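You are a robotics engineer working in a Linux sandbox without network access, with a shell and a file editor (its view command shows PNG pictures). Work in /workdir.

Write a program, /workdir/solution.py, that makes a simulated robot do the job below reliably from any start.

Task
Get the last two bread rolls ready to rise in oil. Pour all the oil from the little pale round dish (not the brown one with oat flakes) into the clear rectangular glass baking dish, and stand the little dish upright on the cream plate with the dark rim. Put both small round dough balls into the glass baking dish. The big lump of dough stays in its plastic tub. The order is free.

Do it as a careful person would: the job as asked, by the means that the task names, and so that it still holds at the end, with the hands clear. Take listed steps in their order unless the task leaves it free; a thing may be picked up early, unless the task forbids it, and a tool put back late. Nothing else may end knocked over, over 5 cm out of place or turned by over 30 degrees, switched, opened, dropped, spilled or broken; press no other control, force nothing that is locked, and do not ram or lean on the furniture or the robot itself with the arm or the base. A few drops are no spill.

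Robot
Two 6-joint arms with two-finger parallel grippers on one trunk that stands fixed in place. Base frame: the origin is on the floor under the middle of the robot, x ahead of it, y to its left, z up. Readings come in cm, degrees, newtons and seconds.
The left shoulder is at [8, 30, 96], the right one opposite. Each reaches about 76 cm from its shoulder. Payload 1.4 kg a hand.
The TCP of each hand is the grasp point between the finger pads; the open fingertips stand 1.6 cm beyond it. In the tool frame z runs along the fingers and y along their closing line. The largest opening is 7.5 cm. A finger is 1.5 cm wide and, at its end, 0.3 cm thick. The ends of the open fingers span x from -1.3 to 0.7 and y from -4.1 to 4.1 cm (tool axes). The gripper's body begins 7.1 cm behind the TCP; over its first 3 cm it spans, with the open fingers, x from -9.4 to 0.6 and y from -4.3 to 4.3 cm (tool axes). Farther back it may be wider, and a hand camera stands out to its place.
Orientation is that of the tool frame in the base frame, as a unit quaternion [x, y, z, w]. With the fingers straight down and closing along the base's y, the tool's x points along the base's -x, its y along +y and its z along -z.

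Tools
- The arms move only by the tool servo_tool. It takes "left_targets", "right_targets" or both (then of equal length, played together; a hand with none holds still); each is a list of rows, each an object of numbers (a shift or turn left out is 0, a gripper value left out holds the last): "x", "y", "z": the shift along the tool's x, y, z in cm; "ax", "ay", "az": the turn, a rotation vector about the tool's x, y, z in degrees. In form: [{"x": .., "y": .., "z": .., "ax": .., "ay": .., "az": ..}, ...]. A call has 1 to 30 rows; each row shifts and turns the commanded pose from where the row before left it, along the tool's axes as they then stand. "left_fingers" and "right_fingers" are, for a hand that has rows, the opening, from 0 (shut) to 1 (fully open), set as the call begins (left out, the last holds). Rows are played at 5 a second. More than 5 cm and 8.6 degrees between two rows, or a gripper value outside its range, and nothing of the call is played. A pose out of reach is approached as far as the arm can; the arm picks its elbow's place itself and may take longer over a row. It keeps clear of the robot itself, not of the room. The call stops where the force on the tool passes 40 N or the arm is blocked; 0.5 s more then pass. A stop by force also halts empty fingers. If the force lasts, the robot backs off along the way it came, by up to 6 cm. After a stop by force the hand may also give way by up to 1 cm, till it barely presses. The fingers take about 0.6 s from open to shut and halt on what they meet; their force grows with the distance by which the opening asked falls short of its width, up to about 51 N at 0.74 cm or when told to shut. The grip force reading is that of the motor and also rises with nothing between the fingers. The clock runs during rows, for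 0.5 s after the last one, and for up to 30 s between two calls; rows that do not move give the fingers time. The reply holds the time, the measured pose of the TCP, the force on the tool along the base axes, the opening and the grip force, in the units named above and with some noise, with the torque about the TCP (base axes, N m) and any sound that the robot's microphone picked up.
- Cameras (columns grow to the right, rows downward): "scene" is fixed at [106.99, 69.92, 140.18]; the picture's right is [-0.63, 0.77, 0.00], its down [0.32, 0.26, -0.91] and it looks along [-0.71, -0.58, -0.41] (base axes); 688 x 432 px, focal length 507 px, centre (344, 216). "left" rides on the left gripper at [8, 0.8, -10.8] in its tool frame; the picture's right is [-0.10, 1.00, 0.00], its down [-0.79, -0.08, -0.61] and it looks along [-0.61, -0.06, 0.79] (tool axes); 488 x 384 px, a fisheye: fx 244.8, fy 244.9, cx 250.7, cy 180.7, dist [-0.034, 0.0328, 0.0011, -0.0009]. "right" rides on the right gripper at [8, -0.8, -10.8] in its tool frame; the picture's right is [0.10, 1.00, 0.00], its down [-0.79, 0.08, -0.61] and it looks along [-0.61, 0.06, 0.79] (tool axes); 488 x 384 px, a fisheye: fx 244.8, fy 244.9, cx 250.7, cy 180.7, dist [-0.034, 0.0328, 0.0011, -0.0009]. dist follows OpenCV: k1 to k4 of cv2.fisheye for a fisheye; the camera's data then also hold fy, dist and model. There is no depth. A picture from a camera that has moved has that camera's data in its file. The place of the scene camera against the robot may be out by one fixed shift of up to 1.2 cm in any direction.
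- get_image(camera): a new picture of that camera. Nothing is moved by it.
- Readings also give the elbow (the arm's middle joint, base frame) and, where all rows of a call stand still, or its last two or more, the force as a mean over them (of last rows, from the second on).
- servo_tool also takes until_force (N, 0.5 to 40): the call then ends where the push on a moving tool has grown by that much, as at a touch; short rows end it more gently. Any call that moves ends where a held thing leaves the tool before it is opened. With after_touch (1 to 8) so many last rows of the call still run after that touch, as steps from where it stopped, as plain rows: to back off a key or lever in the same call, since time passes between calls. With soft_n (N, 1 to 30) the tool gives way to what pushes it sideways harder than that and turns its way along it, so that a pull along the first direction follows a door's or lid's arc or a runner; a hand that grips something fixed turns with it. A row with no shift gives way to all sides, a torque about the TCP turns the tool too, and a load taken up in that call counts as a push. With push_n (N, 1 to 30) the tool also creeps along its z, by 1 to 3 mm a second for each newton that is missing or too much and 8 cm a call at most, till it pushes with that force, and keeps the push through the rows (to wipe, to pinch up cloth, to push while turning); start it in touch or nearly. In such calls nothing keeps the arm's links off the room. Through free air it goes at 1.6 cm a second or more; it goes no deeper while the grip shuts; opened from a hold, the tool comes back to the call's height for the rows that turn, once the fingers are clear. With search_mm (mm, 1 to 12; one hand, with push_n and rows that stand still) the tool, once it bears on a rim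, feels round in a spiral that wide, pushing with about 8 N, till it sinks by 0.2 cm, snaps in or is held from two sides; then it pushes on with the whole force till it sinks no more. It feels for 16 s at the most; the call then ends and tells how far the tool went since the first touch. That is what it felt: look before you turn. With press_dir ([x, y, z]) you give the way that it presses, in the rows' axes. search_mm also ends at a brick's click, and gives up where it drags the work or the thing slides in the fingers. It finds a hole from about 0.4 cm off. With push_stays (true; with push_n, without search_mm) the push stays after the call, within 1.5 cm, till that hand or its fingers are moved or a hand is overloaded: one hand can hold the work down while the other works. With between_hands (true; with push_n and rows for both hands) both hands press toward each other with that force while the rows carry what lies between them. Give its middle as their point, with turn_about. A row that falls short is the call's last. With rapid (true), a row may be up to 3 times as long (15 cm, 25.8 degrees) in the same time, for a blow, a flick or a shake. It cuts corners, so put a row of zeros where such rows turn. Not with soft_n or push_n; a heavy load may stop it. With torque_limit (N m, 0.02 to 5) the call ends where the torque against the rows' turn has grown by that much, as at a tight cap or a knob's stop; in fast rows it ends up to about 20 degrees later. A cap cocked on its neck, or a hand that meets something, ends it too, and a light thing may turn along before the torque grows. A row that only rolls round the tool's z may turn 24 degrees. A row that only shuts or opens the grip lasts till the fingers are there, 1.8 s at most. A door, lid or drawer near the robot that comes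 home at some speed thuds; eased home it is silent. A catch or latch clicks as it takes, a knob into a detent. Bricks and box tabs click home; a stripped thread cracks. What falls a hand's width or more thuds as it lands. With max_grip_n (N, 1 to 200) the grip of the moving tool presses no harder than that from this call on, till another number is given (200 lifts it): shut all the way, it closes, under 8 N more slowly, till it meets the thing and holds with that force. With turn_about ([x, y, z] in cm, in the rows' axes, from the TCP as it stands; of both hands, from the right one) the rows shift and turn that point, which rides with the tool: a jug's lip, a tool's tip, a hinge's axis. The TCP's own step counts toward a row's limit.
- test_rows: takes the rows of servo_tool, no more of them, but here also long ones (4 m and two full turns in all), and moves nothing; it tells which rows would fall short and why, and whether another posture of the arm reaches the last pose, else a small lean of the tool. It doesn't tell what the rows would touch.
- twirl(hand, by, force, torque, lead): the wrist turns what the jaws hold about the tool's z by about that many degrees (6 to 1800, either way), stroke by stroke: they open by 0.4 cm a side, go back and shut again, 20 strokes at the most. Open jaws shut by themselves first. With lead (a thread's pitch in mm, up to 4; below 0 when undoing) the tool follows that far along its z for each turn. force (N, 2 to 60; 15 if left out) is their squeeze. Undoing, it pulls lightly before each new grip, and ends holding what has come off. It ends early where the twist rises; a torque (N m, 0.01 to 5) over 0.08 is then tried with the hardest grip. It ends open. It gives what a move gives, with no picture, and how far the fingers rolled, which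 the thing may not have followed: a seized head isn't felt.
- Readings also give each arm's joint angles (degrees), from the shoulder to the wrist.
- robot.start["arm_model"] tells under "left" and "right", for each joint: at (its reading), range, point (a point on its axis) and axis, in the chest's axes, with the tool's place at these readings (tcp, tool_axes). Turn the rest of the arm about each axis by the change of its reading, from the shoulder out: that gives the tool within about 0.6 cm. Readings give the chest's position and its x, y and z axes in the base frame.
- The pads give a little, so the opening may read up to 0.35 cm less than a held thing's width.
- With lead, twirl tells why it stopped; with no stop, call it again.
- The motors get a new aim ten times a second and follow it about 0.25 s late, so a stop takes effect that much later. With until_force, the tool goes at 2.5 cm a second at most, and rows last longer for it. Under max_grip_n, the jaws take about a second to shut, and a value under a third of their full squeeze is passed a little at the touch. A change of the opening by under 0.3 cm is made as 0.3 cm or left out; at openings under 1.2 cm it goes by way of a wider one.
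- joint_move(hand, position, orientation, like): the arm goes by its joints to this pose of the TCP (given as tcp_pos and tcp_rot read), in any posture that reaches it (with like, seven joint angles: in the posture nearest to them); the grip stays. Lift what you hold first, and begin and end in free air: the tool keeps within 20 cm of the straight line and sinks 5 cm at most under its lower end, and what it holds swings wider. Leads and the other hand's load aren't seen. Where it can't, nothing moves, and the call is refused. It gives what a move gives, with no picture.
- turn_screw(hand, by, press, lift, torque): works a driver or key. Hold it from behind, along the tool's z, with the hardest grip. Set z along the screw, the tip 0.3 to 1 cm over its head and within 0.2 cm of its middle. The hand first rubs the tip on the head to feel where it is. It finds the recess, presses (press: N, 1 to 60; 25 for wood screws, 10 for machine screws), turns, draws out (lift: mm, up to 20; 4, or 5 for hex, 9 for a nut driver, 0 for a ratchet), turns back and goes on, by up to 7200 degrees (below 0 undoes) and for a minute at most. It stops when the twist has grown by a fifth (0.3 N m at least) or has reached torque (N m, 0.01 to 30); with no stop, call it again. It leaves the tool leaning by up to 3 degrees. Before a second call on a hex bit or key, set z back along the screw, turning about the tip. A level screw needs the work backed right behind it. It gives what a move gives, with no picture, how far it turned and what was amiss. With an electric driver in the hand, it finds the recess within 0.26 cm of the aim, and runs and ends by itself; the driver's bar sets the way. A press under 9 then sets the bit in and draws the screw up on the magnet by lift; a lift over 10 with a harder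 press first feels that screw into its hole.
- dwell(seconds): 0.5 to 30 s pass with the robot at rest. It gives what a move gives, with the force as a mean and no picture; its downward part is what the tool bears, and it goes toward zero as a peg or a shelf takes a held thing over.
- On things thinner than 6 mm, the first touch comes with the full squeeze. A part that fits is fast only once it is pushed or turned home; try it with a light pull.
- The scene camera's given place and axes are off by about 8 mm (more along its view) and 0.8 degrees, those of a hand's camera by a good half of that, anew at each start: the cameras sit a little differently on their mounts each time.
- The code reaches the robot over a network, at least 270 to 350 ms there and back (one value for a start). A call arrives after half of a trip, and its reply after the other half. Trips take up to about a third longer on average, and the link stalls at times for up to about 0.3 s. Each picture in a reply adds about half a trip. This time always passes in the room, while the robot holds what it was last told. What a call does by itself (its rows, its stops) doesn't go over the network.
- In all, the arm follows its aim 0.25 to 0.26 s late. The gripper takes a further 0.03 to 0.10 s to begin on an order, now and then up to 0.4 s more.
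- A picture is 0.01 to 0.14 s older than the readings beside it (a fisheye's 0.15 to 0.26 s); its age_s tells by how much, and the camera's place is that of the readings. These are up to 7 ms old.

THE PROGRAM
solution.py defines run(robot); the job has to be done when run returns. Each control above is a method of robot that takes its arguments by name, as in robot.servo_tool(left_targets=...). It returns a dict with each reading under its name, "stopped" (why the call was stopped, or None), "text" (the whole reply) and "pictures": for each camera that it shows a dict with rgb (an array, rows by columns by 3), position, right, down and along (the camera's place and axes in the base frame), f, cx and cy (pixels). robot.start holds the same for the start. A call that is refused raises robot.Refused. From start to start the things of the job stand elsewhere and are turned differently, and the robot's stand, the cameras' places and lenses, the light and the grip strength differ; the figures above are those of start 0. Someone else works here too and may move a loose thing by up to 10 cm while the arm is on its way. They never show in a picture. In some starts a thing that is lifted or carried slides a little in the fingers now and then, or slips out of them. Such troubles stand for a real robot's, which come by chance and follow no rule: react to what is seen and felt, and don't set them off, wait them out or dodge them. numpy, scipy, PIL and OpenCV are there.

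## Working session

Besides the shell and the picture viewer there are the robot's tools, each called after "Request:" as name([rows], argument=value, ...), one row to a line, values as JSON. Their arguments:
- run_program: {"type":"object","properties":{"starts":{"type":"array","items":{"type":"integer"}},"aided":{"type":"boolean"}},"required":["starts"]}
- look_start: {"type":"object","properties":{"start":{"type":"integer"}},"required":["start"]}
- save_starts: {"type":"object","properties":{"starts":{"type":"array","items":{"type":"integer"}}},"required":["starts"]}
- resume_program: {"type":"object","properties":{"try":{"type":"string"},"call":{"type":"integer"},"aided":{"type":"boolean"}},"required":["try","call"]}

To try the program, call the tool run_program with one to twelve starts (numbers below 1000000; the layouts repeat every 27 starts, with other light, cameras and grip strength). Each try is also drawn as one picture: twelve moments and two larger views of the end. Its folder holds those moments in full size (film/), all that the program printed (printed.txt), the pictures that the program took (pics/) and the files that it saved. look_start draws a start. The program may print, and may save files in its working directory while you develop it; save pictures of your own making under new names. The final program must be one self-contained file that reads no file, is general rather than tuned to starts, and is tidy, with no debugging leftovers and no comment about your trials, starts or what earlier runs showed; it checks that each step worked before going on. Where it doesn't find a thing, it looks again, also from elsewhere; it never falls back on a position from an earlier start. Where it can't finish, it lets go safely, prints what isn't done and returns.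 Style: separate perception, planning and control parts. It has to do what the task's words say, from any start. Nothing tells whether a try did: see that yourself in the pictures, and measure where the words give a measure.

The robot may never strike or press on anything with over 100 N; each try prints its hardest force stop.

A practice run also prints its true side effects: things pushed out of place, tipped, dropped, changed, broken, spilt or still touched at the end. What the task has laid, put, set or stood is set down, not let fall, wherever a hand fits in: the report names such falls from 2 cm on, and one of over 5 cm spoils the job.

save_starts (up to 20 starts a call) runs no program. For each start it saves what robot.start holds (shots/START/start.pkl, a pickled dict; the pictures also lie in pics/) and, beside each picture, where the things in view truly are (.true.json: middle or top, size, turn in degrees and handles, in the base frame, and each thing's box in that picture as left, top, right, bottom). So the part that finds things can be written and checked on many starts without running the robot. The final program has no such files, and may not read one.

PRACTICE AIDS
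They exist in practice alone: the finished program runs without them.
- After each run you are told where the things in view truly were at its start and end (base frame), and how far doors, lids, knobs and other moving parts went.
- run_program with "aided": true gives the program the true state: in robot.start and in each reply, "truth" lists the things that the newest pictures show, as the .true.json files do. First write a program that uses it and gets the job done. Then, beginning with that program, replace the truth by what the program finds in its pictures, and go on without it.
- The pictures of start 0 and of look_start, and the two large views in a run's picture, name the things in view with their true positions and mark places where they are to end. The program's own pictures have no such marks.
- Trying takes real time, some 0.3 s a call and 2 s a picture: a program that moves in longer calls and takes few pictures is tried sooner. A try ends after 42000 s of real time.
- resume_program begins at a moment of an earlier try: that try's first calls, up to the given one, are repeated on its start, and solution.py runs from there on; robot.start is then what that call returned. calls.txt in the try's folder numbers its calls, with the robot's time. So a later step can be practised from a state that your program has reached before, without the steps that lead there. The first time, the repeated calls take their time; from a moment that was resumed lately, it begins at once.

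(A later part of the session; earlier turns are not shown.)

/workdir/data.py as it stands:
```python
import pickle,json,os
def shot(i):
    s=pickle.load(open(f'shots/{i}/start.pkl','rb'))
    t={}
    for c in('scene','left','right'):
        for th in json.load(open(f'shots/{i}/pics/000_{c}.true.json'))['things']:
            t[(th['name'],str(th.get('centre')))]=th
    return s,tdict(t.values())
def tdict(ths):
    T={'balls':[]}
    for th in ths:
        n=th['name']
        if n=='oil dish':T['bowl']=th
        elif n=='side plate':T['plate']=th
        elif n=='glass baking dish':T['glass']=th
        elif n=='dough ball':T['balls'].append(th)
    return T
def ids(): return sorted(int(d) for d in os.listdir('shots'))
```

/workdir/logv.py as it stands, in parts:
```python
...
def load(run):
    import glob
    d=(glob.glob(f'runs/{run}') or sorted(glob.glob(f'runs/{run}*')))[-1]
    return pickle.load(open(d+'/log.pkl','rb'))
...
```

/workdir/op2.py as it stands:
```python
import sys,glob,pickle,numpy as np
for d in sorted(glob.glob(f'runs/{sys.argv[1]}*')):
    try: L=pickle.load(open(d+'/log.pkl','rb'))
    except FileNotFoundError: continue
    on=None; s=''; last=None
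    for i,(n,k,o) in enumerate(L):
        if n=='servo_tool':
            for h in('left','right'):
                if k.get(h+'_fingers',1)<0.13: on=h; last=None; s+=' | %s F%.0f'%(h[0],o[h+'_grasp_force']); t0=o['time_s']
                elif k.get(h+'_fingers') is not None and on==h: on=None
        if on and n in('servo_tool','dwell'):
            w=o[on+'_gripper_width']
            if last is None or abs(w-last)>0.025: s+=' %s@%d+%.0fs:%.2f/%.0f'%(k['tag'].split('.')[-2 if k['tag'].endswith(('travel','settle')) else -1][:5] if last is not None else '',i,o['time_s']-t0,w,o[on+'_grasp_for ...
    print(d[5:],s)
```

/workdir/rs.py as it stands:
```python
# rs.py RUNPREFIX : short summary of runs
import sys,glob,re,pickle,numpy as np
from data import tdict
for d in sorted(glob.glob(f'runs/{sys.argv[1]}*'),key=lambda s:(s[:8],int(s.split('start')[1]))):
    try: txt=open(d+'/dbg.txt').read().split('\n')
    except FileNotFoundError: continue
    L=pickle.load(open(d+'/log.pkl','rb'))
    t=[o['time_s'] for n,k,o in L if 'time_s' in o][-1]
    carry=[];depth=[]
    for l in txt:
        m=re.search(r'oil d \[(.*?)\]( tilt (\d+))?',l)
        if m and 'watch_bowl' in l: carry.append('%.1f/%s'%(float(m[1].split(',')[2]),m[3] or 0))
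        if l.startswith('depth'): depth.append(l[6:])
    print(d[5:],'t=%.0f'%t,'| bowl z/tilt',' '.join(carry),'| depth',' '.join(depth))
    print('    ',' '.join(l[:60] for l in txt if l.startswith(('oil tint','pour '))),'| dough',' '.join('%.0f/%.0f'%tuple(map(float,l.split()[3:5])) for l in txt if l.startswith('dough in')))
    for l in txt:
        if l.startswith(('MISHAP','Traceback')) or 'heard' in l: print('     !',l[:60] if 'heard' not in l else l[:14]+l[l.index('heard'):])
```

Request:
run_program(starts=[512001,73422,904117,250313,688880,31999,447212,159004,820555,366781,7342,999001])

```text
start 512001: the program ran to its end; ended at 215 s after 122 calls; force stops 0; side effects: none; picture: runs/027_start512001/film.png
truly, at the start (base frame, cm): oil dish middle [36.1, 9.3, 91.5], turned -84.0 degrees; glass baking dish middle [51.0, 30.0, 92.7], turned 0.0 degrees; side plate middle [57.0, 5.0, 90.9], turned -90.0 degrees; dough ball middle [55.9, 51.1, 91.5]; glass dish top [51.0, 30.0, 90.5], turned 0.0 degrees; dough ball middle [43.0, 50.9, 91.5]; middle bench cupboard drawer middle [55.0, 40.0, 77.9], slid to 0.0 (shut 0.0, open 47.5)
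truly, at the end (base frame, cm): oil dish middle [56.8, 5.1, 91.9], turned -121.0 degrees; glass baking dish middle [51.0, 30.0, 92.7], turned 0.0 degrees; side plate middle [57.0, 5.0, 90.9], turned -90.0 degrees; dough ball middle [59.5, 30.8, 92.1]; glass dish top [51.0, 30.0, 90.5], turned 0.0 degrees; dough ball middle [44.7, 30.6, 92.1]; middle bench cupboard drawer middle [55.0, 40.0, 77.9], slid to 0.0 (shut 0.0, open 47.5)
truly, parts that move: middle bench cupboard drawer slides from 0 (shut) to 475 (open) mm: 0 at the start, 0 to 0 on the way, 0 at the end; right bench cupboard drawer slides from 0 (shut) to 475 (open) mm: 0 at the start, 0 to 0 on the way, 0 at the end; kitchen scale tare button slides from 0 (shut) to 2 (open) mm: -0 at the start, -0 to -0 on the way, -0 at the end

start 73422: the program ran to its end; ended at 253 s after 127 calls; force stops 0; side effects: none; picture: runs/027_start73422/film.png
truly, at the start (base frame, cm): oil dish middle [41.2, -5.2, 91.5], turned -102.0 degrees; glass baking dish middle [50.0, 23.8, 92.7], turned 179.0 degrees; side plate middle [57.0, 0.0, 90.9], turned -90.0 degrees; dough ball middle [55.9, 46.1, 91.5]; glass dish top [50.0, 23.8, 90.5], turned 179.0 degrees; dough ball middle [43.0, 45.9, 91.5]; middle bench cupboard drawer middle [55.0, 35.0, 77.9], slid to 0.0 (shut 0.0, open 47.5)
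truly, at the end (base frame, cm): oil dish middle [58.0, -0.4, 91.9], turned -70.0 degrees; glass baking dish middle [50.0, 23.8, 92.7], turned 179.0 degrees; side plate middle [57.0, 0.0, 90.9], turned -90.0 degrees; dough ball middle [53.8, 24.0, 92.1]; glass dish top [50.0, 23.8, 90.5], turned 179.0 degrees; dough ball middle [44.0, 24.2, 92.1]; middle bench cupboard drawer middle [55.0, 35.0, 77.9], slid to 0.0 (shut 0.0, open 47.5)
truly, parts that move: middle bench cupboard drawer slides from 0 (shut) to 475 (open) mm: 0 at the start, 0 to 0 on the way, 0 at the end; right bench cupboard drawer slides from 0 (shut) to 475 (open) mm: 0 at the start, 0 to 0 on the way, 0 at the end; kitchen scale tare button slides from 0 (shut) to 2 (open) mm: -0 at the start, -0 to -0 on the way, -0 at the end

start 904117: the program ran to its end; ended at 244 s after 129 calls; force stops 0; side effects: none; picture: runs/027_start904117/film.png
truly, at the start (base frame, cm): oil dish middle [44.1, -7.0, 91.5], turned 20.0 degrees; glass baking dish middle [50.3, 23.2, 92.7], turned 4.0 degrees; side plate middle [62.0, -5.0, 90.9], turned -90.0 degrees; dough ball middle [60.9, 41.1, 91.5]; glass dish top [50.3, 23.2, 90.5], turned 4.0 degrees; dough ball middle [48.0, 40.9, 91.5]; right bench cupboard drawer middle [60.0, -30.0, 77.9], slid to 0.0 (shut 0.0, open 47.5)
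truly, at the end (base frame, cm): oil dish middle [61.7, -4.9, 91.9], turned 45.0 degrees; glass baking dish middle [50.3, 23.2, 92.7], turned 4.0 degrees; side plate middle [62.0, -5.0, 90.9], turned -90.0 degrees; dough ball middle [56.4, 23.6, 92.1]; glass dish top [50.3, 23.2, 90.5], turned 4.0 degrees; dough ball middle [43.2, 22.6, 92.1]
truly, parts that move: right bench cupboard drawer slides from 0 (shut) to 475 (open) mm: 0 at the start, 0 to 0 on the way, 0 at the end; middle bench cupboard drawer slides from 0 (shut) to 475 (open) mm: 0 at the start, 0 to 0 on the way, 0 at the end; kitchen scale tare button slides from 0 (shut) to 2 (open) mm: -0 at the start, -0 to -0 on the way, -0 at the end

start 250313: the program ran to its end; ended at 455 s after 214 calls; force stops 0; side effects: oil dish tipped; spilled 4 ml or g; something was spilt; picture: runs/027_start250313/film.png
truly, at the start (base frame, cm): oil dish middle [45.2, -2.5, 91.5], turned 5.0 degrees; glass baking dish middle [54.9, 24.7, 92.7], turned 2.0 degrees; side plate middle [62.0, 0.0, 90.9], turned -90.0 degrees; dough ball middle [60.9, 46.1, 91.5]; glass dish top [54.9, 24.7, 90.5], turned 2.0 degrees; dough ball middle [48.0, 45.9, 91.5]; right bench cupboard drawer middle [60.0, -25.0, 77.9], slid to 0.0 (shut 0.0, open 47.5)
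truly, at the end (base frame, cm): oil dish middle [47.0, 15.6, 94.5], turned 8.0 degrees; glass baking dish middle [54.9, 24.7, 92.7], turned 2.0 degrees; side plate middle [62.0, 0.0, 90.9], turned -90.0 degrees; dough ball middle [60.5, 25.0, 92.1]; glass dish top [54.9, 24.7, 90.5], turned 2.0 degrees; dough ball middle [50.3, 24.7, 92.1]
truly, parts that move: right bench cupboard drawer slides from 0 (shut) to 475 (open) mm: 0 at the start, 0 to 0 on the way, 0 at the end; middle bench cupboard drawer slides from 0 (shut) to 475 (open) mm: 0 at the start, 0 to 0 on the way, 0 at the end; kitchen scale tare button slides from 0 (shut) to 2 (open) mm: -0 at the start, -0 to -0 on the way, -0 at the end
stopped in row 11 (left hand): the held thing left the tool; the commanded pose is now the measured one; looking again
the oil dish is not in the fingers; looking again
stopped in row 9 (left hand): the held thing left the tool; the commanded pose is now the measured one; looking again
the oil dish is not in the fingers; looking again
the oil dish is not where it was; looking again
the oil dish has moved; looking again
no oil dish was found; looking again
Not done: the oil is not poured into the glass dish
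Not done: the oil dish does not stand on the plate

start 688880: the program ran to its end; ended at 536 s after 306 calls; force stops 0; side effects: none; picture: runs/027_start688880/film.png
truly, at the start (base frame, cm): oil dish middle [46.6, 0.8, 91.5], turned -172.0 degrees; glass baking dish middle [53.5, 29.2, 92.7], turned 175.0 degrees; side plate middle [62.0, 0.0, 90.9], turned -90.0 degrees; dough ball middle [60.9, 46.1, 91.5]; glass dish top [53.5, 29.2, 90.5], turned 175.0 degrees; dough ball middle [48.0, 45.9, 91.5]; right bench cupboard drawer middle [60.0, -25.0, 77.9], slid to 0.0 (shut 0.0, open 47.5)
truly, at the end (base frame, cm): oil dish middle [46.6, 0.8, 91.5], turned -172.0 degrees; glass baking dish middle [53.4, 29.1, 92.7], turned 176.0 degrees; side plate middle [62.0, 0.0, 90.9], turned -90.0 degrees; dough ball middle [60.9, 46.1, 91.5]; glass dish top [53.4, 29.1, 90.5], turned 176.0 degrees; dough ball middle [48.0, 45.9, 91.5]
truly, parts that move: right bench cupboard drawer slides from 0 (shut) to 475 (open) mm: 0 at the start, 0 to 0 on the way, 0 at the end; middle bench cupboard drawer slides from 0 (shut) to 475 (open) mm: 0 at the start, 0 to 0 on the way, 0 at the end; kitchen scale tare button slides from 0 (shut) to 2 (open) mm: -0 at the start, -0 to -0 on the way, -0 at the end
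no hand can get at the oil dish; looking again
no hand can get at the oil dish; looking again
no hand can get at the oil dish; looking again
no hand can get at the oil dish; looking again
no hand can get at the oil dish; looking again
no hand can get at the oil dish; looking again
no hand can get at the oil dish; looking again
no hand can get at the oil dish; looking again
the fingers did not get down round the dough ball; looking again
the fingers did not get down round the dough ball; looking again
the fingers did not get down round the dough ball; looking again
the fingers did not get down round the dough ball; looking again
the fingers did not get down round the dough ball; looking again
the fingers did not get down round the dough ball; looking again
the fingers did not get down round the dough ball; looking again
the fingers did not get down round the dough ball; looking again
the fingers did not get down round the dough ball; looking again
the fingers did not get down round the dough ball; looking again
the fingers did not get down round the dough ball; looking again
the fingers did not get down round the dough ball; looking again
Not done: the oil is not poured into the glass dish
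Not done: the oil dish does not stand on the plate
Not done: only 0 of the 2 dough balls are seen in the glass dish

start 31999: the program ran to its end; ended at 230 s after 122 calls; force stops 0; side effects: none; picture: runs/027_start31999/film.png
truly, at the start (base frame, cm): oil dish middle [39.4, -14.9, 91.5], turned -123.0 degrees; glass baking dish middle [52.6, 15.8, 92.7], turned 2.0 degrees; side plate middle [62.0, -10.0, 90.9], turned -90.0 degrees; dough ball middle [60.9, 36.1, 91.5]; glass dish top [52.6, 15.8, 90.5], turned 2.0 degrees; dough ball middle [48.0, 35.9, 91.5]; right bench cupboard drawer middle [60.0, -35.0, 77.9], slid to 0.0 (shut 0.0, open 47.5); middle bench cupboard drawer middle [60.0, 25.0, 77.9], slid to 0.0 (shut 0.0, open 47.5)
truly, at the end (base frame, cm): oil dish middle [62.0, -10.2, 91.9], turned -135.0 degrees; glass baking dish middle [52.6, 15.8, 92.7], turned 2.0 degrees; side plate middle [62.0, -10.0, 90.9], turned -90.0 degrees; dough ball middle [58.6, 16.6, 92.1]; glass dish top [52.6, 15.8, 90.5], turned 2.0 degrees; dough ball middle [48.7, 16.0, 92.1]
truly, parts that move: right bench cupboard drawer slides from 0 (shut) to 475 (open) mm: 0 at the start, 0 to 0 on the way, 0 at the end; middle bench cupboard drawer slides from 0 (shut) to 475 (open) mm: 0 at the start, 0 to 0 on the way, 0 at the end; kitchen scale tare button slides from 0 (shut) to 2 (open) mm: -0 at the start, -0 to -0 on the way, -0 at the end

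start 447212: the program ran to its end; ended at 245 s after 124 calls; force stops 0; side effects: none; picture: runs/027_start447212/film.png
truly, at the start (base frame, cm): oil dish middle [40.1, -11.2, 91.5], turned -36.0 degrees; glass baking dish middle [56.0, 20.0, 92.7], turned 0.0 degrees; side plate middle [62.0, -5.0, 90.9], turned -90.0 degrees; dough ball middle [60.9, 41.1, 91.5]; glass dish top [56.0, 20.0, 90.5], turned 0.0 degrees; dough ball middle [48.0, 40.9, 91.5]; right bench cupboard drawer middle [60.0, -30.0, 77.9], slid to 0.0 (shut 0.0, open 47.5); middle bench cupboard drawer middle [60.0, 30.0, 77.9], slid to 0.0 (shut 0.0, open 47.5)
truly, at the end (base frame, cm): oil dish middle [62.2, -5.1, 91.9], turned 1.0 degrees; glass baking dish middle [56.0, 20.0, 92.7], turned 0.0 degrees; side plate middle [62.0, -5.0, 90.9], turned -90.0 degrees; dough ball middle [58.8, 20.5, 92.1]; glass dish top [56.0, 20.0, 90.5], turned 0.0 degrees; dough ball middle [48.9, 20.3, 92.1]
truly, parts that move: right bench cupboard drawer slides from 0 (shut) to 475 (open) mm: 0 at the start, 0 to 0 on the way, 0 at the end; middle bench cupboard drawer slides from 0 (shut) to 475 (open) mm: 0 at the start, 0 to 0 on the way, 0 at the end; kitchen scale tare button slides from 0 (shut) to 2 (open) mm: -0 at the start, -0 to -0 on the way, -0 at the end

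start 159004: the program ran to its end; ended at 260 s after 133 calls; force stops 0; side effects: none; picture: runs/027_start159004/film.png
truly, at the start (base frame, cm): oil dish middle [45.9, -10.7, 91.5], turned -2.0 degrees; glass baking dish middle [56.0, 25.0, 92.7], turned 0.0 degrees; side plate middle [62.0, 0.0, 90.9], turned -90.0 degrees; dough ball middle [60.9, 46.1, 91.5]; glass dish top [56.0, 25.0, 90.5], turned 0.0 degrees; dough ball middle [48.0, 45.9, 91.5]; right bench cupboard drawer middle [60.0, -25.0, 77.9], slid to 0.0 (shut 0.0, open 47.5)
truly, at the end (base frame, cm): oil dish middle [61.8, 0.4, 91.9], turned 62.0 degrees; glass baking dish middle [56.0, 25.0, 92.7], turned 0.0 degrees; side plate middle [62.0, 0.0, 90.9], turned -90.0 degrees; dough ball middle [59.9, 23.5, 92.1]; glass dish top [56.0, 25.0, 90.5], turned 0.0 degrees; dough ball middle [49.7, 23.4, 92.1]
truly, parts that move: right bench cupboard drawer slides from 0 (shut) to 475 (open) mm: 0 at the start, 0 to 0 on the way, 0 at the end; middle bench cupboard drawer slides from 0 (shut) to 475 (open) mm: 0 at the start, 0 to 0 on the way, 0 at the end; kitchen scale tare button slides from 0 (shut) to 2 (open) mm: -0 at the start, -0 to -0 on the way, -0 at the end

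start 820555: the program ran to its end; ended at 247 s after 135 calls; force stops 0; side effects: none; picture: runs/027_start820555/film.png
truly, at the start (base frame, cm): oil dish middle [45.1, 0.7, 91.5], turned 170.0 degrees; glass baking dish middle [56.0, 20.0, 92.7], turned 0.0 degrees; side plate middle [62.0, -5.0, 90.9], turned -90.0 degrees; dough ball middle [60.9, 41.1, 91.5]; glass dish top [56.0, 20.0, 90.5], turned 0.0 degrees; dough ball middle [48.0, 40.9, 91.5]; right bench cupboard drawer middle [60.0, -30.0, 77.9], slid to 0.0 (shut 0.0, open 47.5); middle bench cupboard drawer middle [60.0, 30.0, 77.9], slid to 0.0 (shut 0.0, open 47.5)
truly, at the end (base frame, cm): oil dish middle [59.9, -3.3, 92.0], turned 147.0 degrees; glass baking dish middle [56.0, 20.0, 92.7], turned 0.0 degrees; side plate middle [62.0, -5.0, 90.9], turned -90.0 degrees; dough ball middle [58.2, 20.6, 92.1]; glass dish top [56.0, 20.0, 90.5], turned 0.0 degrees; dough ball middle [48.4, 20.1, 92.1]
truly, parts that move: right bench cupboard drawer slides from 0 (shut) to 475 (open) mm: 0 at the start, 0 to 0 on the way, 0 at the end; middle bench cupboard drawer slides from 0 (shut) to 475 (open) mm: 0 at the start, 0 to 0 on the way, 0 at the end; kitchen scale tare button slides from 0 (shut) to 2 (open) mm: -0 at the start, -0 to -0 on the way, -0 at the end

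start 366781: the program ran to its end; ended at 258 s after 143 calls; force stops 0; side effects: none; picture: runs/027_start366781/film.png
truly, at the start (base frame, cm): oil dish middle [42.6, -10.7, 91.5], turned 108.0 degrees; glass baking dish middle [56.0, 15.0, 92.7], turned 0.0 degrees; side plate middle [62.0, -10.0, 90.9], turned -90.0 degrees; dough ball middle [60.9, 36.1, 91.5]; glass dish top [56.0, 15.0, 90.5], turned 0.0 degrees; dough ball middle [48.0, 35.9, 91.5]; right bench cupboard drawer middle [60.0, -35.0, 77.9], slid to 0.0 (shut 0.0, open 47.5); middle bench cupboard drawer middle [60.0, 25.0, 77.9], slid to 0.0 (shut 0.0, open 47.5)
truly, at the end (base frame, cm): oil dish middle [62.2, -10.1, 91.9], turned 89.0 degrees; glass baking dish middle [56.0, 15.0, 92.7], turned 0.0 degrees; side plate middle [62.0, -10.0, 90.9], turned -90.0 degrees; dough ball middle [56.7, 15.9, 92.1]; glass dish top [56.0, 15.0, 90.5], turned 0.0 degrees; dough ball middle [47.8, 15.5, 92.1]
truly, parts that move: right bench cupboard drawer slides from 0 (shut) to 475 (open) mm: 0 at the start, 0 to 0 on the way, 0 at the end; middle bench cupboard drawer slides from 0 (shut) to 475 (open) mm: 0 at the start, 0 to 0 on the way, 0 at the end; kitchen scale tare button slides from 0 (shut) to 2 (open) mm: -0 at the start, -0 to -0 on the way, -0 at the end
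the fingers did not get down round the dough ball; looking again

start 7342: the program ran to its end; ended at 243 s after 127 calls; force stops 0; side effects: none; picture: runs/027_start7342/film.png
truly, at the start (base frame, cm): oil dish middle [45.1, 0.7, 91.5], turned 170.0 degrees; glass baking dish middle [56.0, 20.0, 92.7], turned 0.0 degrees; side plate middle [62.0, -5.0, 90.9], turned -90.0 degrees; dough ball middle [60.9, 41.1, 91.5]; glass dish top [56.0, 20.0, 90.5], turned 0.0 degrees; dough ball middle [48.0, 40.9, 91.5]; right bench cupboard drawer middle [60.0, -30.0, 77.9], slid to 0.0 (shut 0.0, open 47.5); middle bench cupboard drawer middle [60.0, 30.0, 77.9], slid to 0.0 (shut 0.0, open 47.5)
truly, at the end (base frame, cm): oil dish middle [62.3, -5.5, 91.9], turned 175.0 degrees; glass baking dish middle [56.0, 20.0, 92.7], turned 0.0 degrees; side plate middle [62.0, -5.0, 90.9], turned -90.0 degrees; dough ball middle [60.5, 21.2, 92.1]; glass dish top [56.0, 20.0, 90.5], turned 0.0 degrees; dough ball middle [50.9, 20.1, 92.1]
truly, parts that move: right bench cupboard drawer slides from 0 (shut) to 475 (open) mm: 0 at the start, 0 to 0 on the way, 0 at the end; middle bench cupboard drawer slides from 0 (shut) to 475 (open) mm: 0 at the start, 0 to 0 on the way, 0 at the end; kitchen scale tare button slides from 0 (shut) to 2 (open) mm: -0 at the start, -0 to -0 on the way, -0 at the end

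start 999001: the program ran to its end; ended at 250 s after 132 calls; force stops 0; side effects: none; picture: runs/027_start999001/film.png
truly, at the start (base frame, cm): oil dish middle [45.9, -10.7, 91.5], turned -3.0 degrees; glass baking dish middle [56.0, 25.0, 92.7], turned 0.0 degrees; side plate middle [62.0, 0.0, 90.9], turned -90.0 degrees; dough ball middle [60.9, 46.1, 91.5]; glass dish top [56.0, 25.0, 90.5], turned 0.0 degrees; dough ball middle [48.0, 45.9, 91.5]; right bench cupboard drawer middle [60.0, -25.0, 77.9], slid to 0.0 (shut 0.0, open 47.5)
truly, at the end (base frame, cm): oil dish middle [62.4, -0.2, 91.9], turned 38.0 degrees; glass baking dish middle [56.0, 25.0, 92.7], turned 0.0 degrees; side plate middle [62.0, 0.0, 90.9], turned -90.0 degrees; dough ball middle [59.7, 21.3, 92.1]; glass dish top [56.0, 25.0, 90.5], turned 0.0 degrees; dough ball middle [51.2, 23.6, 92.1]
truly, parts that move: right bench cupboard drawer slides from 0 (shut) to 475 (open) mm: 0 at the start, 0 to 0 on the way, 0 at the end; middle bench cupboard drawer slides from 0 (shut) to 475 (open) mm: 0 at the start, 0 to 0 on the way, 0 at the end; kitchen scale tare button slides from 0 (shut) to 2 (open) mm: -0 at the start, -0 to -0 on the way, -0 at the end
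```

```bash
cd /workdir; python op2.py 027; for d in runs/027*; do echo $d $((${d##*start}%27)) $(grep -h "^depth" $d/dbg.txt | cut -c7-); done; python rs.py 027
```

```text
027_start159004  | l F52 @23+0s:0.30/52
027_start250313  | l F52 @22+0s:0.34/52 pour@30+14s:0.00/37 | l F52 @54+0s:0.40/52 pour@62+13s:0.00/38
027_start31999  | r F57 @21+0s:0.27/57 pick_@23+2s:0.23/57
027_start366781  | r F55 @24+0s:0.35/55
027_start447212  | l F55 @23+0s:0.34/55
027_start512001  | l F51 @21+0s:0.38/51
027_start688880 
027_start7342  | l F54 @25+0s:0.42/54
027_start73422  | l F52 @23+0s:0.29/52 pour@34+25s:0.26/52
027_start820555  | l F54 @25+0s:0.36/54 pick_@30+8s:0.29/54 pour@33+13s:0.23/54 stand@46+46s:0.17/54
027_start904117  | l F58 @25+0s:0.29/58 pour@33+16s:0.18/58
027_start999001  | l F53 @24+0s:0.35/53 pick_@26+2s:0.32/53
runs/027_start159004 1 0.92 0.90 0.90 0.94 0.92 0.91 0.93 0.93
runs/027_start250313 23 0.97 1.04 0.99 0.17 0.97 1.20 0.97 1.61
runs/027_start31999 4 0.85 0.68 0.70 0.69 0.77 0.69 0.76
runs/027_start366781 13 0.84 0.84 0.84 0.85 0.88 0.86 0.88
runs/027_start447212 11 0.80 1.07 0.97 0.95 0.97 1.01 0.94
runs/027_start512001 0 1.02 1.10 1.10 1.07 1.07 1.08 1.07
runs/027_start688880 2
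runs/027_start7342 25 0.94 0.92 0.92 0.92 0.95 0.96 0.90
runs/027_start73422 9 0.78 0.88 0.78 0.81 0.75 0.82 0.79
runs/027_start820555 25 0.75 0.74 0.47 0.45 0.46 0.43 0.44 0.42 0.38
runs/027_start904117 22 0.93 0.99 0.95 0.65 0.69 0.61 0.60 0.61
runs/027_start999001 1 0.98 1.02 1.09 1.02 1.17 1.13 1.11
027_start7342 t=243 | bowl z/tilt  | depth 0.94 0.92 0.92 0.92 0.95 0.96 0.90
     pour [ 50.29  20.2  -22.46  17.54  65.  ] 9.517058663436337 oil tint 1.1529231 | dough 25/77 26/78 25/77 27/78 26/78 25/78
027_start31999 t=230 | bowl z/tilt  | depth 0.85 0.68 0.70 0.69 0.77 0.69 0.76
     pour [ 47.95  16.42  17.89  47.89 110.  ] 9.177427798405981 oil tint 0.5059656 | dough 26/79 23/80 23/79 25/79 25/81 24/79
027_start73422 t=253 | bowl z/tilt  | depth 0.78 0.88 0.78 0.81 0.75 0.82 0.79
     pour [ 56.02  23.76   2.88 -37.12 -65.  ] 9.04051405494623 oil tint 0.58991194 | dough 24/76 22/77 23/76 25/76 25/77 22/76
027_start159004 t=260 | bowl z/tilt  | depth 0.92 0.90 0.90 0.94 0.92 0.91 0.93 0.93
     pour [ 53.87  23.17   1.86 -38.14 -65.  ] 8.99824417811866 pour [ 61.99  23.03  32.89  -7.11 -95.  ] 9.006656275775404 oil tint 0.9679172 | dough 23/75 24/74 25/74 24/75 28/76 27/75
027_start250313 t=455 | bowl z/tilt  | depth 0.97 1.04 0.99 0.17 0.97 1.20 0.97 1.61
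     pour [ 54.33  24.63   3.67 -36.33 -65.  ] 8.989321861500603 pour [ 50.22  24.73 -16.79  23.21  65.  ] 9.357599793407061 | dough 25/71 23/74 22/73 25/72 27/75 25/74
     ! MISHAP stopped in row 11 (left hand): the held thing left th
     ! MISHAP the oil dish is not in the fingers
     ! MISHAP stopped in row 9 (left hand): the held thing left the
     ! MISHAP the oil dish is not in the fingers
     ! MISHAP the oil dish is not where it was
     ! MISHAP the oil dish has moved
     ! MISHAP no oil dish was found
027_start366781 t=258 | bowl z/tilt  | depth 0.84 0.84 0.84 0.85 0.88 0.86 0.88
     pour [ 50.36  14.82  30.3   30.3  110.  ] 9.403445258224721 oil tint 1.1747594 | dough 22/77 19/76 20/76 21/78 19/77 18/76
     ! MISHAP the fingers did not get down round the dough ball
027_start447212 t=245 | bowl z/tilt  | depth 0.80 1.07 0.97 0.95 0.97 1.01 0.94
     pour [ 51.1   20.45  -1.95 -41.95 -65.  ] 8.904410298063041 oil tint 0.6771794 | dough 19/78 20/80 20/79 24/80 25/82 21/80
027_start512001 t=215 | bowl z/tilt  | depth 1.02 1.10 1.10 1.07 1.07 1.08 1.07
     pour [ 52.29  30.59  10.74 -29.26 -65.  ] 9.188440350388904 oil tint 0.32806006 | dough 25/74 22/75 22/74 27/75 28/78 25/76
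027_start688880 t=536 | bowl z/tilt  | depth 
      | dough 
     ! MISHAP no hand can get at the oil dish
     ! MISHAP no hand can get at the oil dish
     ! MISHAP no hand can get at the oil dish
     ! MISHAP no hand can get at the oil dish
     ! MISHAP no hand can get at the oil dish
     ! MISHAP no hand can get at the oil dish
     ! MISHAP no hand can get at the oil dish
     ! MISHAP no hand can get at the oil dish
     ! MISHAP the fingers did not get down round the dough ball
     ! MISHAP the fingers did not get down round the dough ball
     ! MISHAP the fingers did not get down round the dough ball
     ! MISHAP the fingers did not get down round the dough ball
     ! MISHAP the fingers did not get down round the dough ball
     ! MISHAP the fingers did not get down round the dough ball
     ! MISHAP the fingers did not get down round the dough ball
     ! MISHAP the fingers did not get down round the dough ball
     ! MISHAP the fingers did not get down round the dough ball
     ! MISHAP the fingers did not get down round the dough ball
     ! MISHAP the fingers did not get down round the dough ball
     ! MISHAP the fingers did not get down round the dough ball
027_start820555 t=247 | bowl z/tilt  | depth 0.75 0.74 0.47 0.45 0.46 0.43 0.44 0.42 0.38
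     pour [ 50.53  20.28 -22.33  17.67  65.  ] 9.528797031890953 pour [ 50.52  20.29 -22.32  17.68  65.  ] 9.526399628534609 oil tint 0.2665564 | dough 21/75 20/77 20/76 24/78 25/79 22/78
027_start904117 t=244 | bowl z/tilt  | depth 0.93 0.99 0.95 0.65 0.69 0.61 0.60 0.61
     pour [ 53.44  23.59   2.31 -37.69 -65.  ] 8.904103124342313 pour [ 55.32  23.69   2.72 -37.28 -65.  ] 8.902837968691156 oil tint 0.084768295 | dough 26/71 25/76 26/75 15/71 24/77 24/76
027_start999001 t=250 | bowl z/tilt  | depth 0.98 1.02 1.09 1.02 1.17 1.13 1.11
     pour [ 60.93  23.92  33.71  -6.29 -95.  ] 8.957883077167022 oil tint 0.8471372 | dough 23/77 23/79 22/79 22/75 25/79 22/78
```

```bash
cd /workdir && python - <<'E'
import pickle,numpy as np
np.set_printoptions(precision=2,suppress=True)
for s,i in (('027_start250313',30),('027_start250313',62),('018_start77',31),('018_start61',29)):
    L=pickle.load(open(f'runs/{s}/log.pkl','rb')); n,k,o=L[i]; h='left' if 'left_targets' in k else 'right'
    print(s,i,{a:b for a,b in k.items() if 'targets' not in a and a not in('stack',)})
    print(' '.join('%.1f/%.1f'%(np.linalg.norm([r['x'],r['y'],r['z']]),np.linalg.norm([r['ax'],r['ay'],r['az']])) for r in k[h+'_targets']))
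    p=[x for x in L[:i] if x[0]=='servo_tool'][-1][2]
    print(p[h+'_tcp_pos'],p[h+'_joint angles'],'->',o[h+'_tcp_pos'],o[h+'_joint angles'],o['time_s']-p['time_s'], o['text'].split('\n')[-2:])
E
grep -v "^PIC" runs/027_start688880/dbg.txt | head -30 | cut -c1-220
```

```text
027_start250313 30 {'_a': (), 'tag': 'pour.travel'}
0.1/0.1 0.3/0.3 0.5/0.5 0.7/0.7 0.9/0.8 1.1/1.0 1.3/1.1 1.4/1.3 1.6/1.4 1.7/1.5 1.7/1.6 1.8/1.6 1.8/1.7 1.9/1.7 1.8/1.7 1.8/1.6 1.7/1.6 1.7/1.5 1.6/1.4 1.4/1.3 1.3/1.1 1.1/1.0 0.9/0.8 0.7/0.7 0.5/0.5 0.3/0.3 0.1/0.1
[46.82, 1.26, 101.44] [33.4, 17.5, 0.0, 86.9, 28.3, 88.3, 14.0] -> [48.42, 10.42, 102.28] [22.2, 10.0, 0.0, 95.0, 27.1, 86.0, 12.7] 5.100000000000001 ['chest axes: [[1.0, 0.0, 0.0], [0.0, 1.0, 0.0], [0.0, 0.0, 1.0]]', 'stopped in row 11 (left hand): the held thing left the tool; the commanded pose is now the measured one']
027_start250313 62 {'_a': (), 'tag': 'pour.travel'}
0.2/0.2 0.6/0.5 1.0/0.8 1.3/1.0 1.5/1.2 1.6/1.4 1.7/1.4 1.6/1.4 1.5/1.2 1.3/1.0 1.0/0.8 0.6/0.5 0.2/0.2
[45.7, 3.97, 101.74] [39.9, 14.9, 0.0, 89.5, 31.0, 108.4, -2.9] -> [45.69, 13.74, 101.55] [29.0, 3.5, 0.0, 103.8, 26.3, 106.4, -4.4] 4.799999999999997 ['chest axes: [[1.0, 0.0, 0.0], [0.0, 1.0, 0.0], [0.0, 0.0, 1.0]]', 'stopped in row 9 (left hand): the held thing left the tool; the commanded pose is now the measured one']
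018_start77 31 {'_a': (), 'tag': 'pour.travel'}
0.1/0.2 0.3/0.5 0.5/0.9 0.7/1.2 0.9/1.5 1.1/1.8 1.3/2.1 1.4/2.3 1.6/2.6 1.7/2.7 1.8/2.9 1.8/3.0 1.9/3.0 1.9/3.1 1.9/3.0 1.8/3.0 1.8/2.9 1.7/2.7 1.6/2.6 1.4/2.3 1.3/2.1 1.1/1.8 0.9/1.5 0.7/1.2 0.5/0.9 0.3/0.5 0.1/0.2
[46.24, 1.28, 101.1] [35.1, 15.9, 0.0, 90.1, 26.5, 94.1, 21.1] -> [50.99, 16.29, 101.57] [17.7, 9.3, 0.0, 98.2, 23.8, 99.2, 27.5] 5.199999999999996 ['chest axes: [[1.0, 0.0, 0.0], [0.0, 1.0, 0.0], [0.0, 0.0, 1.0]]', 'stopped in row 14 (left hand): the held thing left the tool; the commanded pose is now the measured one']
018_start61 29 {'_a': (), 'tag': 'pour.travel'}
0.1/0.0 0.4/0.1 0.7/0.1 0.9/0.2 1.2/0.2 1.4/0.3 1.6/0.3 1.7/0.3 1.8/0.4 1.9/0.4 1.9/0.4 1.9/0.4 1.8/0.4 1.7/0.3 1.6/0.3 1.4/0.3 1.2/0.2 0.9/0.2 0.7/0.1 0.4/0.1 0.1/0.0
[40.54, -14.91, 101.28] [17.9, -10.5, 0.0, 119.0, 22.1, 80.7, 14.6] -> [46.81, -3.84, 101.91] [30.8, 12.3, 0.0, 94.2, 23.9, 90.2, 21.8] 5.299999999999997 ['chest axes: [[1.0, 0.0, 0.0], [0.0, 1.0, 0.0], [0.0, 0.0, 1.0]]', 'stopped in row 11 (right hand): the held thing left the tool; the commanded pose is now the measured one']
  left t=2.3 aim [ 28.  46. 112.] lag [ 0.    0.05 -0.5 ] [-0.5  0.7 -0.4] open 7.50 F [-1.2, -3.9, -5.4] 
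  right t=6.7 aim [ 28. -46. 112.] lag [-0.07  0.03 -0.09] [-0.2  0.3 -0.1] open 7.50 F [-1.5, 2.0, -2.7] 
detect plate scene [('0.85*', [61.4, 0.5, 0.0]), ('0.85', [61.4, 0.5, 0.0]), ('0.85', [61.4, 0.5, 0.0]), ('0.31c', [75.7, -19.5, 0.0])]
  left t=13.2 aim [ 48.36   7.43 109.  ] lag [-0.02  0.15 -0.24] [0.4 0.4 0.2] open 7.50 F [-2.6, 2.8, -2.7] 
detect plate hand [('0.90*', [62.3, 0.0, 0.0]), ('0.90', [62.3, 0.0, 0.0]), ('0.90', [62.3, 0.0, 0.0]), ('0.90', [62.3, 0.0, 0.0])] [-1.06  3.43] [62.64 -0.98 92.56]
detect plate scene [('0.84*', [61.4, 0.5, 0.0]), ('0.84', [61.4, 0.5, 0.0])]
scene error [-0.14 -0.04 -0.04  0.07 -0.27  0.01]
detect oil dish scene [('0.86*', [47.3, 0.4, 0.0]), ('0.86', [47.3, 0.4, 0.0]), ('0.65*', [83.1, -38.8, 0.0]), ('0.65', [83.1, -38.8, 0.0])]
  left t=18.1 aim [ 39.98   5.67 109.  ] lag [ 0.03  0.14 -0.08] [0.3 0.1 0. ] open 7.50 F [-0.7, 1.6, -1.1] 
detect oil dish hand [('0.90*', [46.3, 0.8, 0.0]), ('0.90', [46.3, 0.8, 0.0]), ('0.42', [66.7, -13.3, 0.0]), ('0.39c', [60.0, 13.1, 0.0])] [-1.17  3.44] [46.67 -0.16 93.84]
detect oil dish scene [('0.84*', [47.3, 0.4, 0.0]), ('0.84', [47.3, 0.4, 0.0])]
scene error [-0.02 -0.02 -0.11  0.04 -0.06  0.03]
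detect glass dish scene [('0.58*', [82.6, -9.0, -0.1]), ('0.55*', [53.2, 28.4, -4.3]), ('0.52*', [77.2, -31.2, -3.1])]
detect plate scene [('0.85*', [61.5, 0.3, 0.0]), ('0.85', [61.5, 0.3, 0.0]), ('0.85', [61.5, 0.3, 0.0])]
detect dough ball scene [('0.83*', [48.1, 45.2, 0.0]), ('0.80*', [60.8, 45.3, 0.0]), ('0.57c', [48.0, -1.7, 0.0]), ('0.57c', [48.0, -1.7, 0.0])]
ratings {'l-1/45': -inf, 'l-1/52': -inf, 'l+1/45': -inf, 'l+1/52': -inf, 'r-1/45': -inf, 'r-1/52': -inf, 'r+1/45': -inf, 'r+1/52': -inf}
MISHAP no hand can get at the oil dish
  left t=31.6 aim [ 28.  46. 112.] lag [ 0.04 -0.27 -0.17] [ 0.2  0.3 -0. ] open 7.50 F [-0.2, -2.0, -4.4] 
detect plate scene [('0.85*', [61.6, 0.3, 0.0]), ('0.85', [61.5, 0.3, 0.0]), ('0.85', [61.5, 0.3, 0.0]), ('0.85', [61.6, 0.3, 0.0])]
  left t=38.1 aim [ 48.33   7.37 109.  ] lag [ 0.02  0.2  -0.38] [0.2 0.5 0.1] open 7.50 F [-1.8, 1.7, -2.7] 
detect plate hand [('0.89*', [62.3, 0.1, 0.0]), ('0.89', [62.3, 0.1, 0.0]), ('0.89', [62.3, 0.1, 0.0]), ('0.89', [62.4, 0.1, 0.0])] [-1.05  3.52] [62.63 -0.94 92.57]
detect plate scene [('0.85*', [61.5, 0.3, 0.0]), ('0.85', [61.5, 0.3, 0.0])]
scene error [-0.02 -0.02 -0.11  0.03 -0.06  0.02]
detect oil dish scene [('0.85*', [46.8, 0.6, 0.0]), ('0.85', [46.8, 0.6, 0.0]), ('0.64*', [82.4, -38.4, 0.0]), ('0.64', [82.4, -38.4, 0.0])]
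  left t=43.1 aim [ 39.49   5.9  109.  ] lag [ 0.15 -0.05 -0.39] [0.2 0.4 0. ] open 7.50 F [-2.1, 1.4, -3.9] 
detect oil dish hand [('0.89*', [46.2, 0.7, 0.0]), ('0.88', [46.2, 0.7, 0.0]), ('0.88', [46.2, 0.7, 0.0]), ('0.42', [67.8, -14.7, 0.0])] [-1.62  2.95] [46.61 -0.09 93.87]
detect oil dish scene [('0.86*', [46.8, 0.6, 0.0]), ('0.86', [46.8, 0.6, 0.0])]
scene error [-0.   -0.02 -0.13  0.04 -0.02  0.02]
detect glass dish scene [('0.59*', [82.4, -8.9, -0.2]), ('0.57', [85.8, -8.8, -1.1]), ('0.34', [87.2, -20.2, 71.2])]
detect plate scene [('0.85*', [61.4, 0.3, 0.0]), ('0.85', [61.4, 0.3, 0.0]), ('0.85', [61.4, 0.3, 0.0])]
```

View /workdir/runs/027_start250313/film.png

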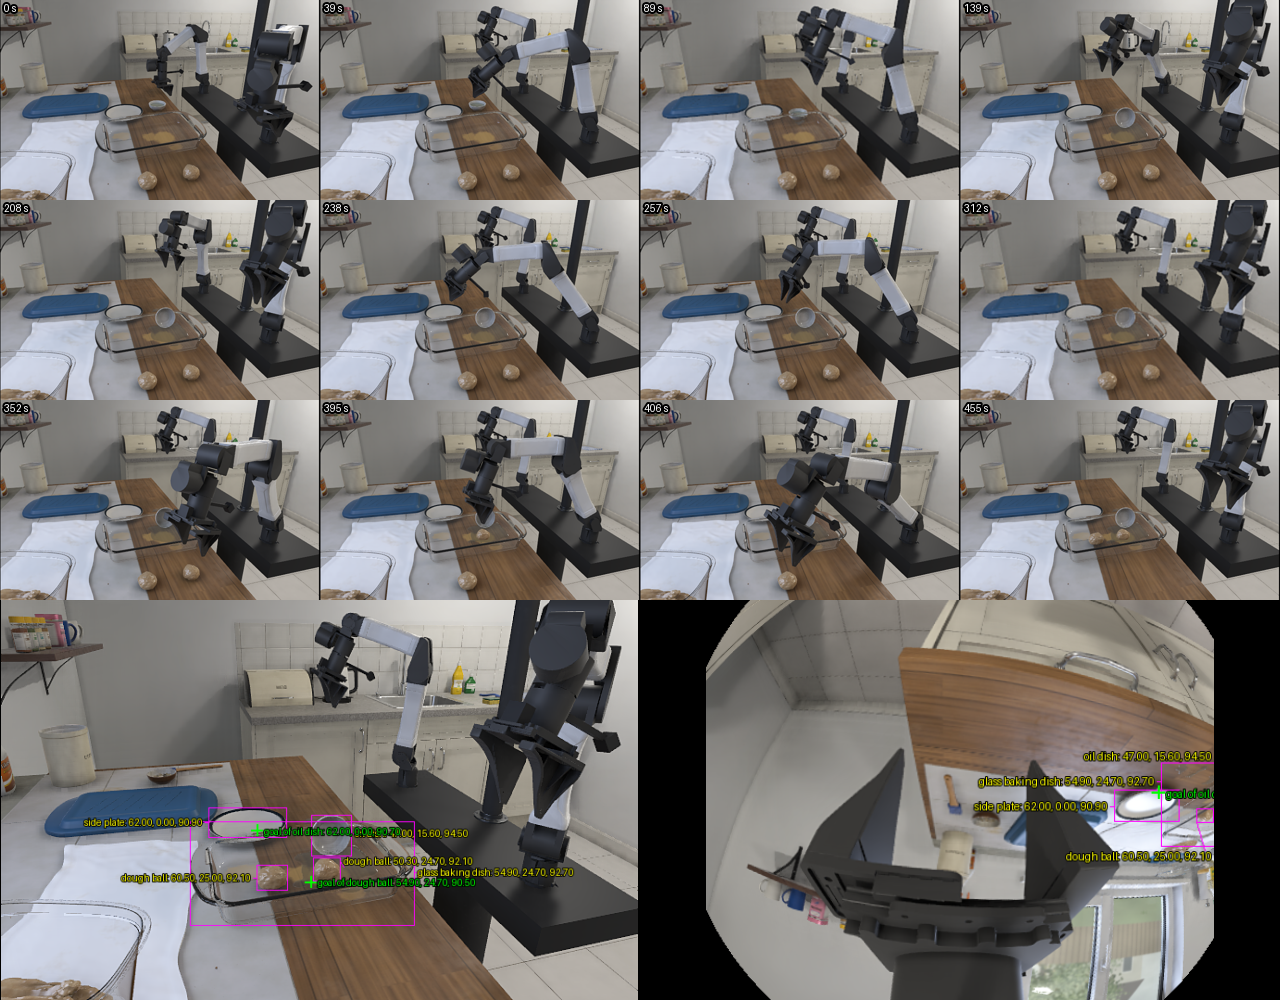

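```bash
cd /workdir && cat > bench2.py <<'E'
# bench2.py RUN CALL MODE : replays one logged move in a changed way
import sys,pickle,numpy as np
L=pickle.load(open(f'runs/{sys.argv[1]}/log.pkl','rb')); k=L[int(sys.argv[2])][1]
h='left' if 'left_targets' in k else 'right'; rows=k[h+'_targets']; mode=sys.argv[3]
sc=lambda r,f:{a:b*f for a,b in r.items()}
if mode=='same': calls=[rows]
if mode=='slow': rr=[sc(r,1/3) for r in rows for _ in range(3)]; calls=[rr[i:i+27] for i in range(0,len(rr),27)]
if mode=='fast': calls=[[{a:rows[i][a]+rows[min(i+1,len(rows)-1)][a] for a in rows[0]} for i in range(0,len(rows),2)]]
if mode=='steps': calls=[rows[i:i+2] for i in range(0,len(rows),2)]
if mode=='still': calls=[[sc(rows[0],0)]*27]*2+[rows]
open('solution.py','w').write(f'''CALLS={calls!r}
def run(robot):
    h={h!r}
    for rows in CALLS:
        r=robot.servo_tool(**{{h+'_targets':rows}})
        print('t %.1f'%r['time_s'],r[h+'_tcp_pos'],r[h+'_gripper_width'],r[h+'_grasp_force'],(r['stopped'] or '')[:20])
        if r['stopped']: break
''')
E
python bench2.py 027_start250313 30 slow; sed -n 26,31p runs/027_start250313/calls.txt
```

```text
26 52.1 s get_image
27 55.8 s servo_tool
28 56.2 s get_image
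29 56.8 s get_image
30 60.9 s servo_tool
31 62.3 s dwell
```

Request:
resume_program(try="027_start250313", call=29)

```text
start 250313: the program ran to its end; ended at 63 s after 1 calls; force stops 0; side effects: spilled 8 ml or g; oil dish was dropped, not set down; something was spilt; picture: runs/028_start250313/film.png
truly, at the start (base frame, cm): oil dish middle [45.2, -2.5, 91.5], turned 5.0 degrees; glass baking dish middle [54.9, 24.7, 92.7], turned 2.0 degrees; side plate middle [62.0, 0.0, 90.9], turned -90.0 degrees; dough ball middle [60.9, 46.1, 91.5]; glass dish top [54.9, 24.7, 90.5], turned 2.0 degrees; dough ball middle [48.0, 45.9, 91.5]; right bench cupboard drawer middle [60.0, -25.0, 77.9], slid to 0.0 (shut 0.0, open 47.5)
truly, at the end (base frame, cm): oil dish middle [47.0, 5.7, 91.5], turned 34.0 degrees; glass baking dish middle [54.9, 24.7, 92.7], turned 2.0 degrees; side plate middle [62.0, 0.0, 90.9], turned -90.0 degrees; dough ball middle [60.9, 46.1, 91.5]; glass dish top [54.9, 24.7, 90.5], turned 2.0 degrees; dough ball middle [48.0, 45.9, 91.5]; middle bench cupboard drawer middle [60.0, 35.0, 77.9], slid to 0.0 (shut 0.0, open 47.5); right bench cupboard drawer middle [60.0, -25.0, 77.9], slid to 0.0 (shut 0.0, open 47.5)
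truly, parts that move: right bench cupboard drawer slides from 0 (shut) to 475 (open) mm: 0 at the start, 0 to 0 on the way, 0 at the end; middle bench cupboard drawer slides from 0 (shut) to 475 (open) mm: 0 at the start, 0 to 0 on the way, 0 at the end
t 63.2 [47.8, 6.97, 102.44] 0.0 37.4 stopped in row 24 (l
```

```bash
cd /workdir && python bench2.py 027_start250313 30 same
```

```text
(no output)
```

Request:
resume_program(try="027_start250313", call=29)

```text
start 250313: the program ran to its end; ended at 61 s after 1 calls; force stops 0; side effects: spilled 10 ml or g; something was spilt; picture: runs/029_start250313/film.png
truly, at the start (base frame, cm): oil dish middle [45.2, -2.5, 91.5], turned 5.0 degrees; glass baking dish middle [54.9, 24.7, 92.7], turned 2.0 degrees; side plate middle [62.0, 0.0, 90.9], turned -90.0 degrees; dough ball middle [60.9, 46.1, 91.5]; glass dish top [54.9, 24.7, 90.5], turned 2.0 degrees; dough ball middle [48.0, 45.9, 91.5]; right bench cupboard drawer middle [60.0, -25.0, 77.9], slid to 0.0 (shut 0.0, open 47.5)
truly, at the end (base frame, cm): oil dish middle [47.8, 9.2, 91.5], turned 4.0 degrees; glass baking dish middle [54.9, 24.7, 92.7], turned 2.0 degrees; side plate middle [62.0, 0.0, 90.9], turned -90.0 degrees; dough ball middle [60.9, 46.1, 91.5]; glass dish top [54.9, 24.7, 90.5], turned 2.0 degrees; dough ball middle [48.0, 45.9, 91.5]; middle bench cupboard drawer middle [60.0, 35.0, 77.9], slid to 0.0 (shut 0.0, open 47.5); right bench cupboard drawer middle [60.0, -25.0, 77.9], slid to 0.0 (shut 0.0, open 47.5)
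truly, parts that move: right bench cupboard drawer slides from 0 (shut) to 475 (open) mm: 0 at the start, 0 to 0 on the way, 0 at the end; middle bench cupboard drawer slides from 0 (shut) to 475 (open) mm: 0 at the start, 0 to 0 on the way, 0 at the end
t 60.7 [48.45, 10.39, 102.32] 0.0 37.4 stopped in row 11 (l
```

```bash
cd /workdir && python - <<'E'
import pickle
L=pickle.load(open('runs/027_start250313/log.pkl','rb')); rows=L[30][1]['left_targets']
sc=lambda r,f:{a:b*f for a,b in r.items()}
calls=[[sc(rows[0],0)]*27]*2+[rows[:3],rows[3:5]]+[[sc(r,.5)]*2 for r in rows[5:14]]
open('solution.py','w').write(f'''import pickle
CALLS={calls!r}
def run(robot):
    h='left'; log=[]
    for rows in CALLS:
        r=robot.servo_tool(**{{h+'_targets':rows}}); o=robot.get_image(camera=h); log.append(('get_image',{{}},o))
        print('t %.1f'%r['time_s'],r[h+'_tcp_pos'],r[h+'_gripper_width'],r[h+'_grasp_force'],(r['stopped'] or '')[:20],[(t['centre'],t['tilt'],t['yaw']) for t in o['truth'] if t['name']=='oil dish'])
        if r['stopped']: break
    pickle.dump(log,open('log.pkl','wb'))
''')
E
```

```text
(no output)
```

Request:
resume_program(try="027_start250313", call=29, aided=true)

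```text
start 250313: the program ran to its end; ended at 82 s after 14 calls; force stops 0; side effects: spilled 19 ml or g; something was spilt; picture: runs/030_start250313/film.png
truly, at the start (base frame, cm): oil dish middle [45.2, -2.5, 91.5], turned 5.0 degrees; glass baking dish middle [54.9, 24.7, 92.7], turned 2.0 degrees; side plate middle [62.0, 0.0, 90.9], turned -90.0 degrees; dough ball middle [60.9, 46.1, 91.5]; glass dish top [54.9, 24.7, 90.5], turned 2.0 degrees; dough ball middle [48.0, 45.9, 91.5]; right bench cupboard drawer middle [60.0, -25.0, 77.9], slid to 0.0 (shut 0.0, open 47.5)
truly, at the end (base frame, cm): oil dish middle [47.7, 8.8, 91.5], turned -1.0 degrees; glass baking dish middle [54.9, 24.7, 92.7], turned 2.0 degrees; side plate middle [62.0, 0.0, 90.9], turned -90.0 degrees; dough ball middle [60.9, 46.1, 91.5]; glass dish top [54.9, 24.7, 90.5], turned 2.0 degrees; dough ball middle [48.0, 45.9, 91.5]; middle bench cupboard drawer middle [60.0, 35.0, 77.9], slid to 0.0 (shut 0.0, open 47.5); right bench cupboard drawer middle [60.0, -25.0, 77.9], slid to 0.0 (shut 0.0, open 47.5)
truly, parts that move: right bench cupboard drawer slides from 0 (shut) to 475 (open) mm: 0 at the start, 0 to 0 on the way, 0 at the end; middle bench cupboard drawer slides from 0 (shut) to 475 (open) mm: 0 at the start, 0 to 0 on the way, 0 at the end
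t 63.4 [46.82, 1.19, 101.54] 0.34 52.0  [([45.5, -2.5, 99.5], 2, 5.0)]
t 70.3 [46.81, 1.17, 101.61] 0.34 51.7  [([45.5, -2.5, 99.5], 2, 5.0)]
t 72.4 [46.91, 1.89, 101.99] 0.34 52.3  [([45.5, -2.0, 100.0], 2, 6.0)]
t 74.4 [47.21, 3.54, 101.93] 0.34 52.6  [([45.9, -0.4, 99.9], 2, 7.0)]
t 76.3 [47.28, 4.75, 101.81] 0.34 51.7  [([46.0, 0.8, 99.7], 2, 8.0)]
t 78.2 [47.38, 6.0, 101.72] 0.34 51.8  [([46.2, 2.0, 99.7], 2, 10.0)]
t 80.7 [47.59, 7.32, 102.13] 0.0 38.0 stopped in row 2 (le [([47.7, 8.8, 91.5], 0, -1.0)]
```

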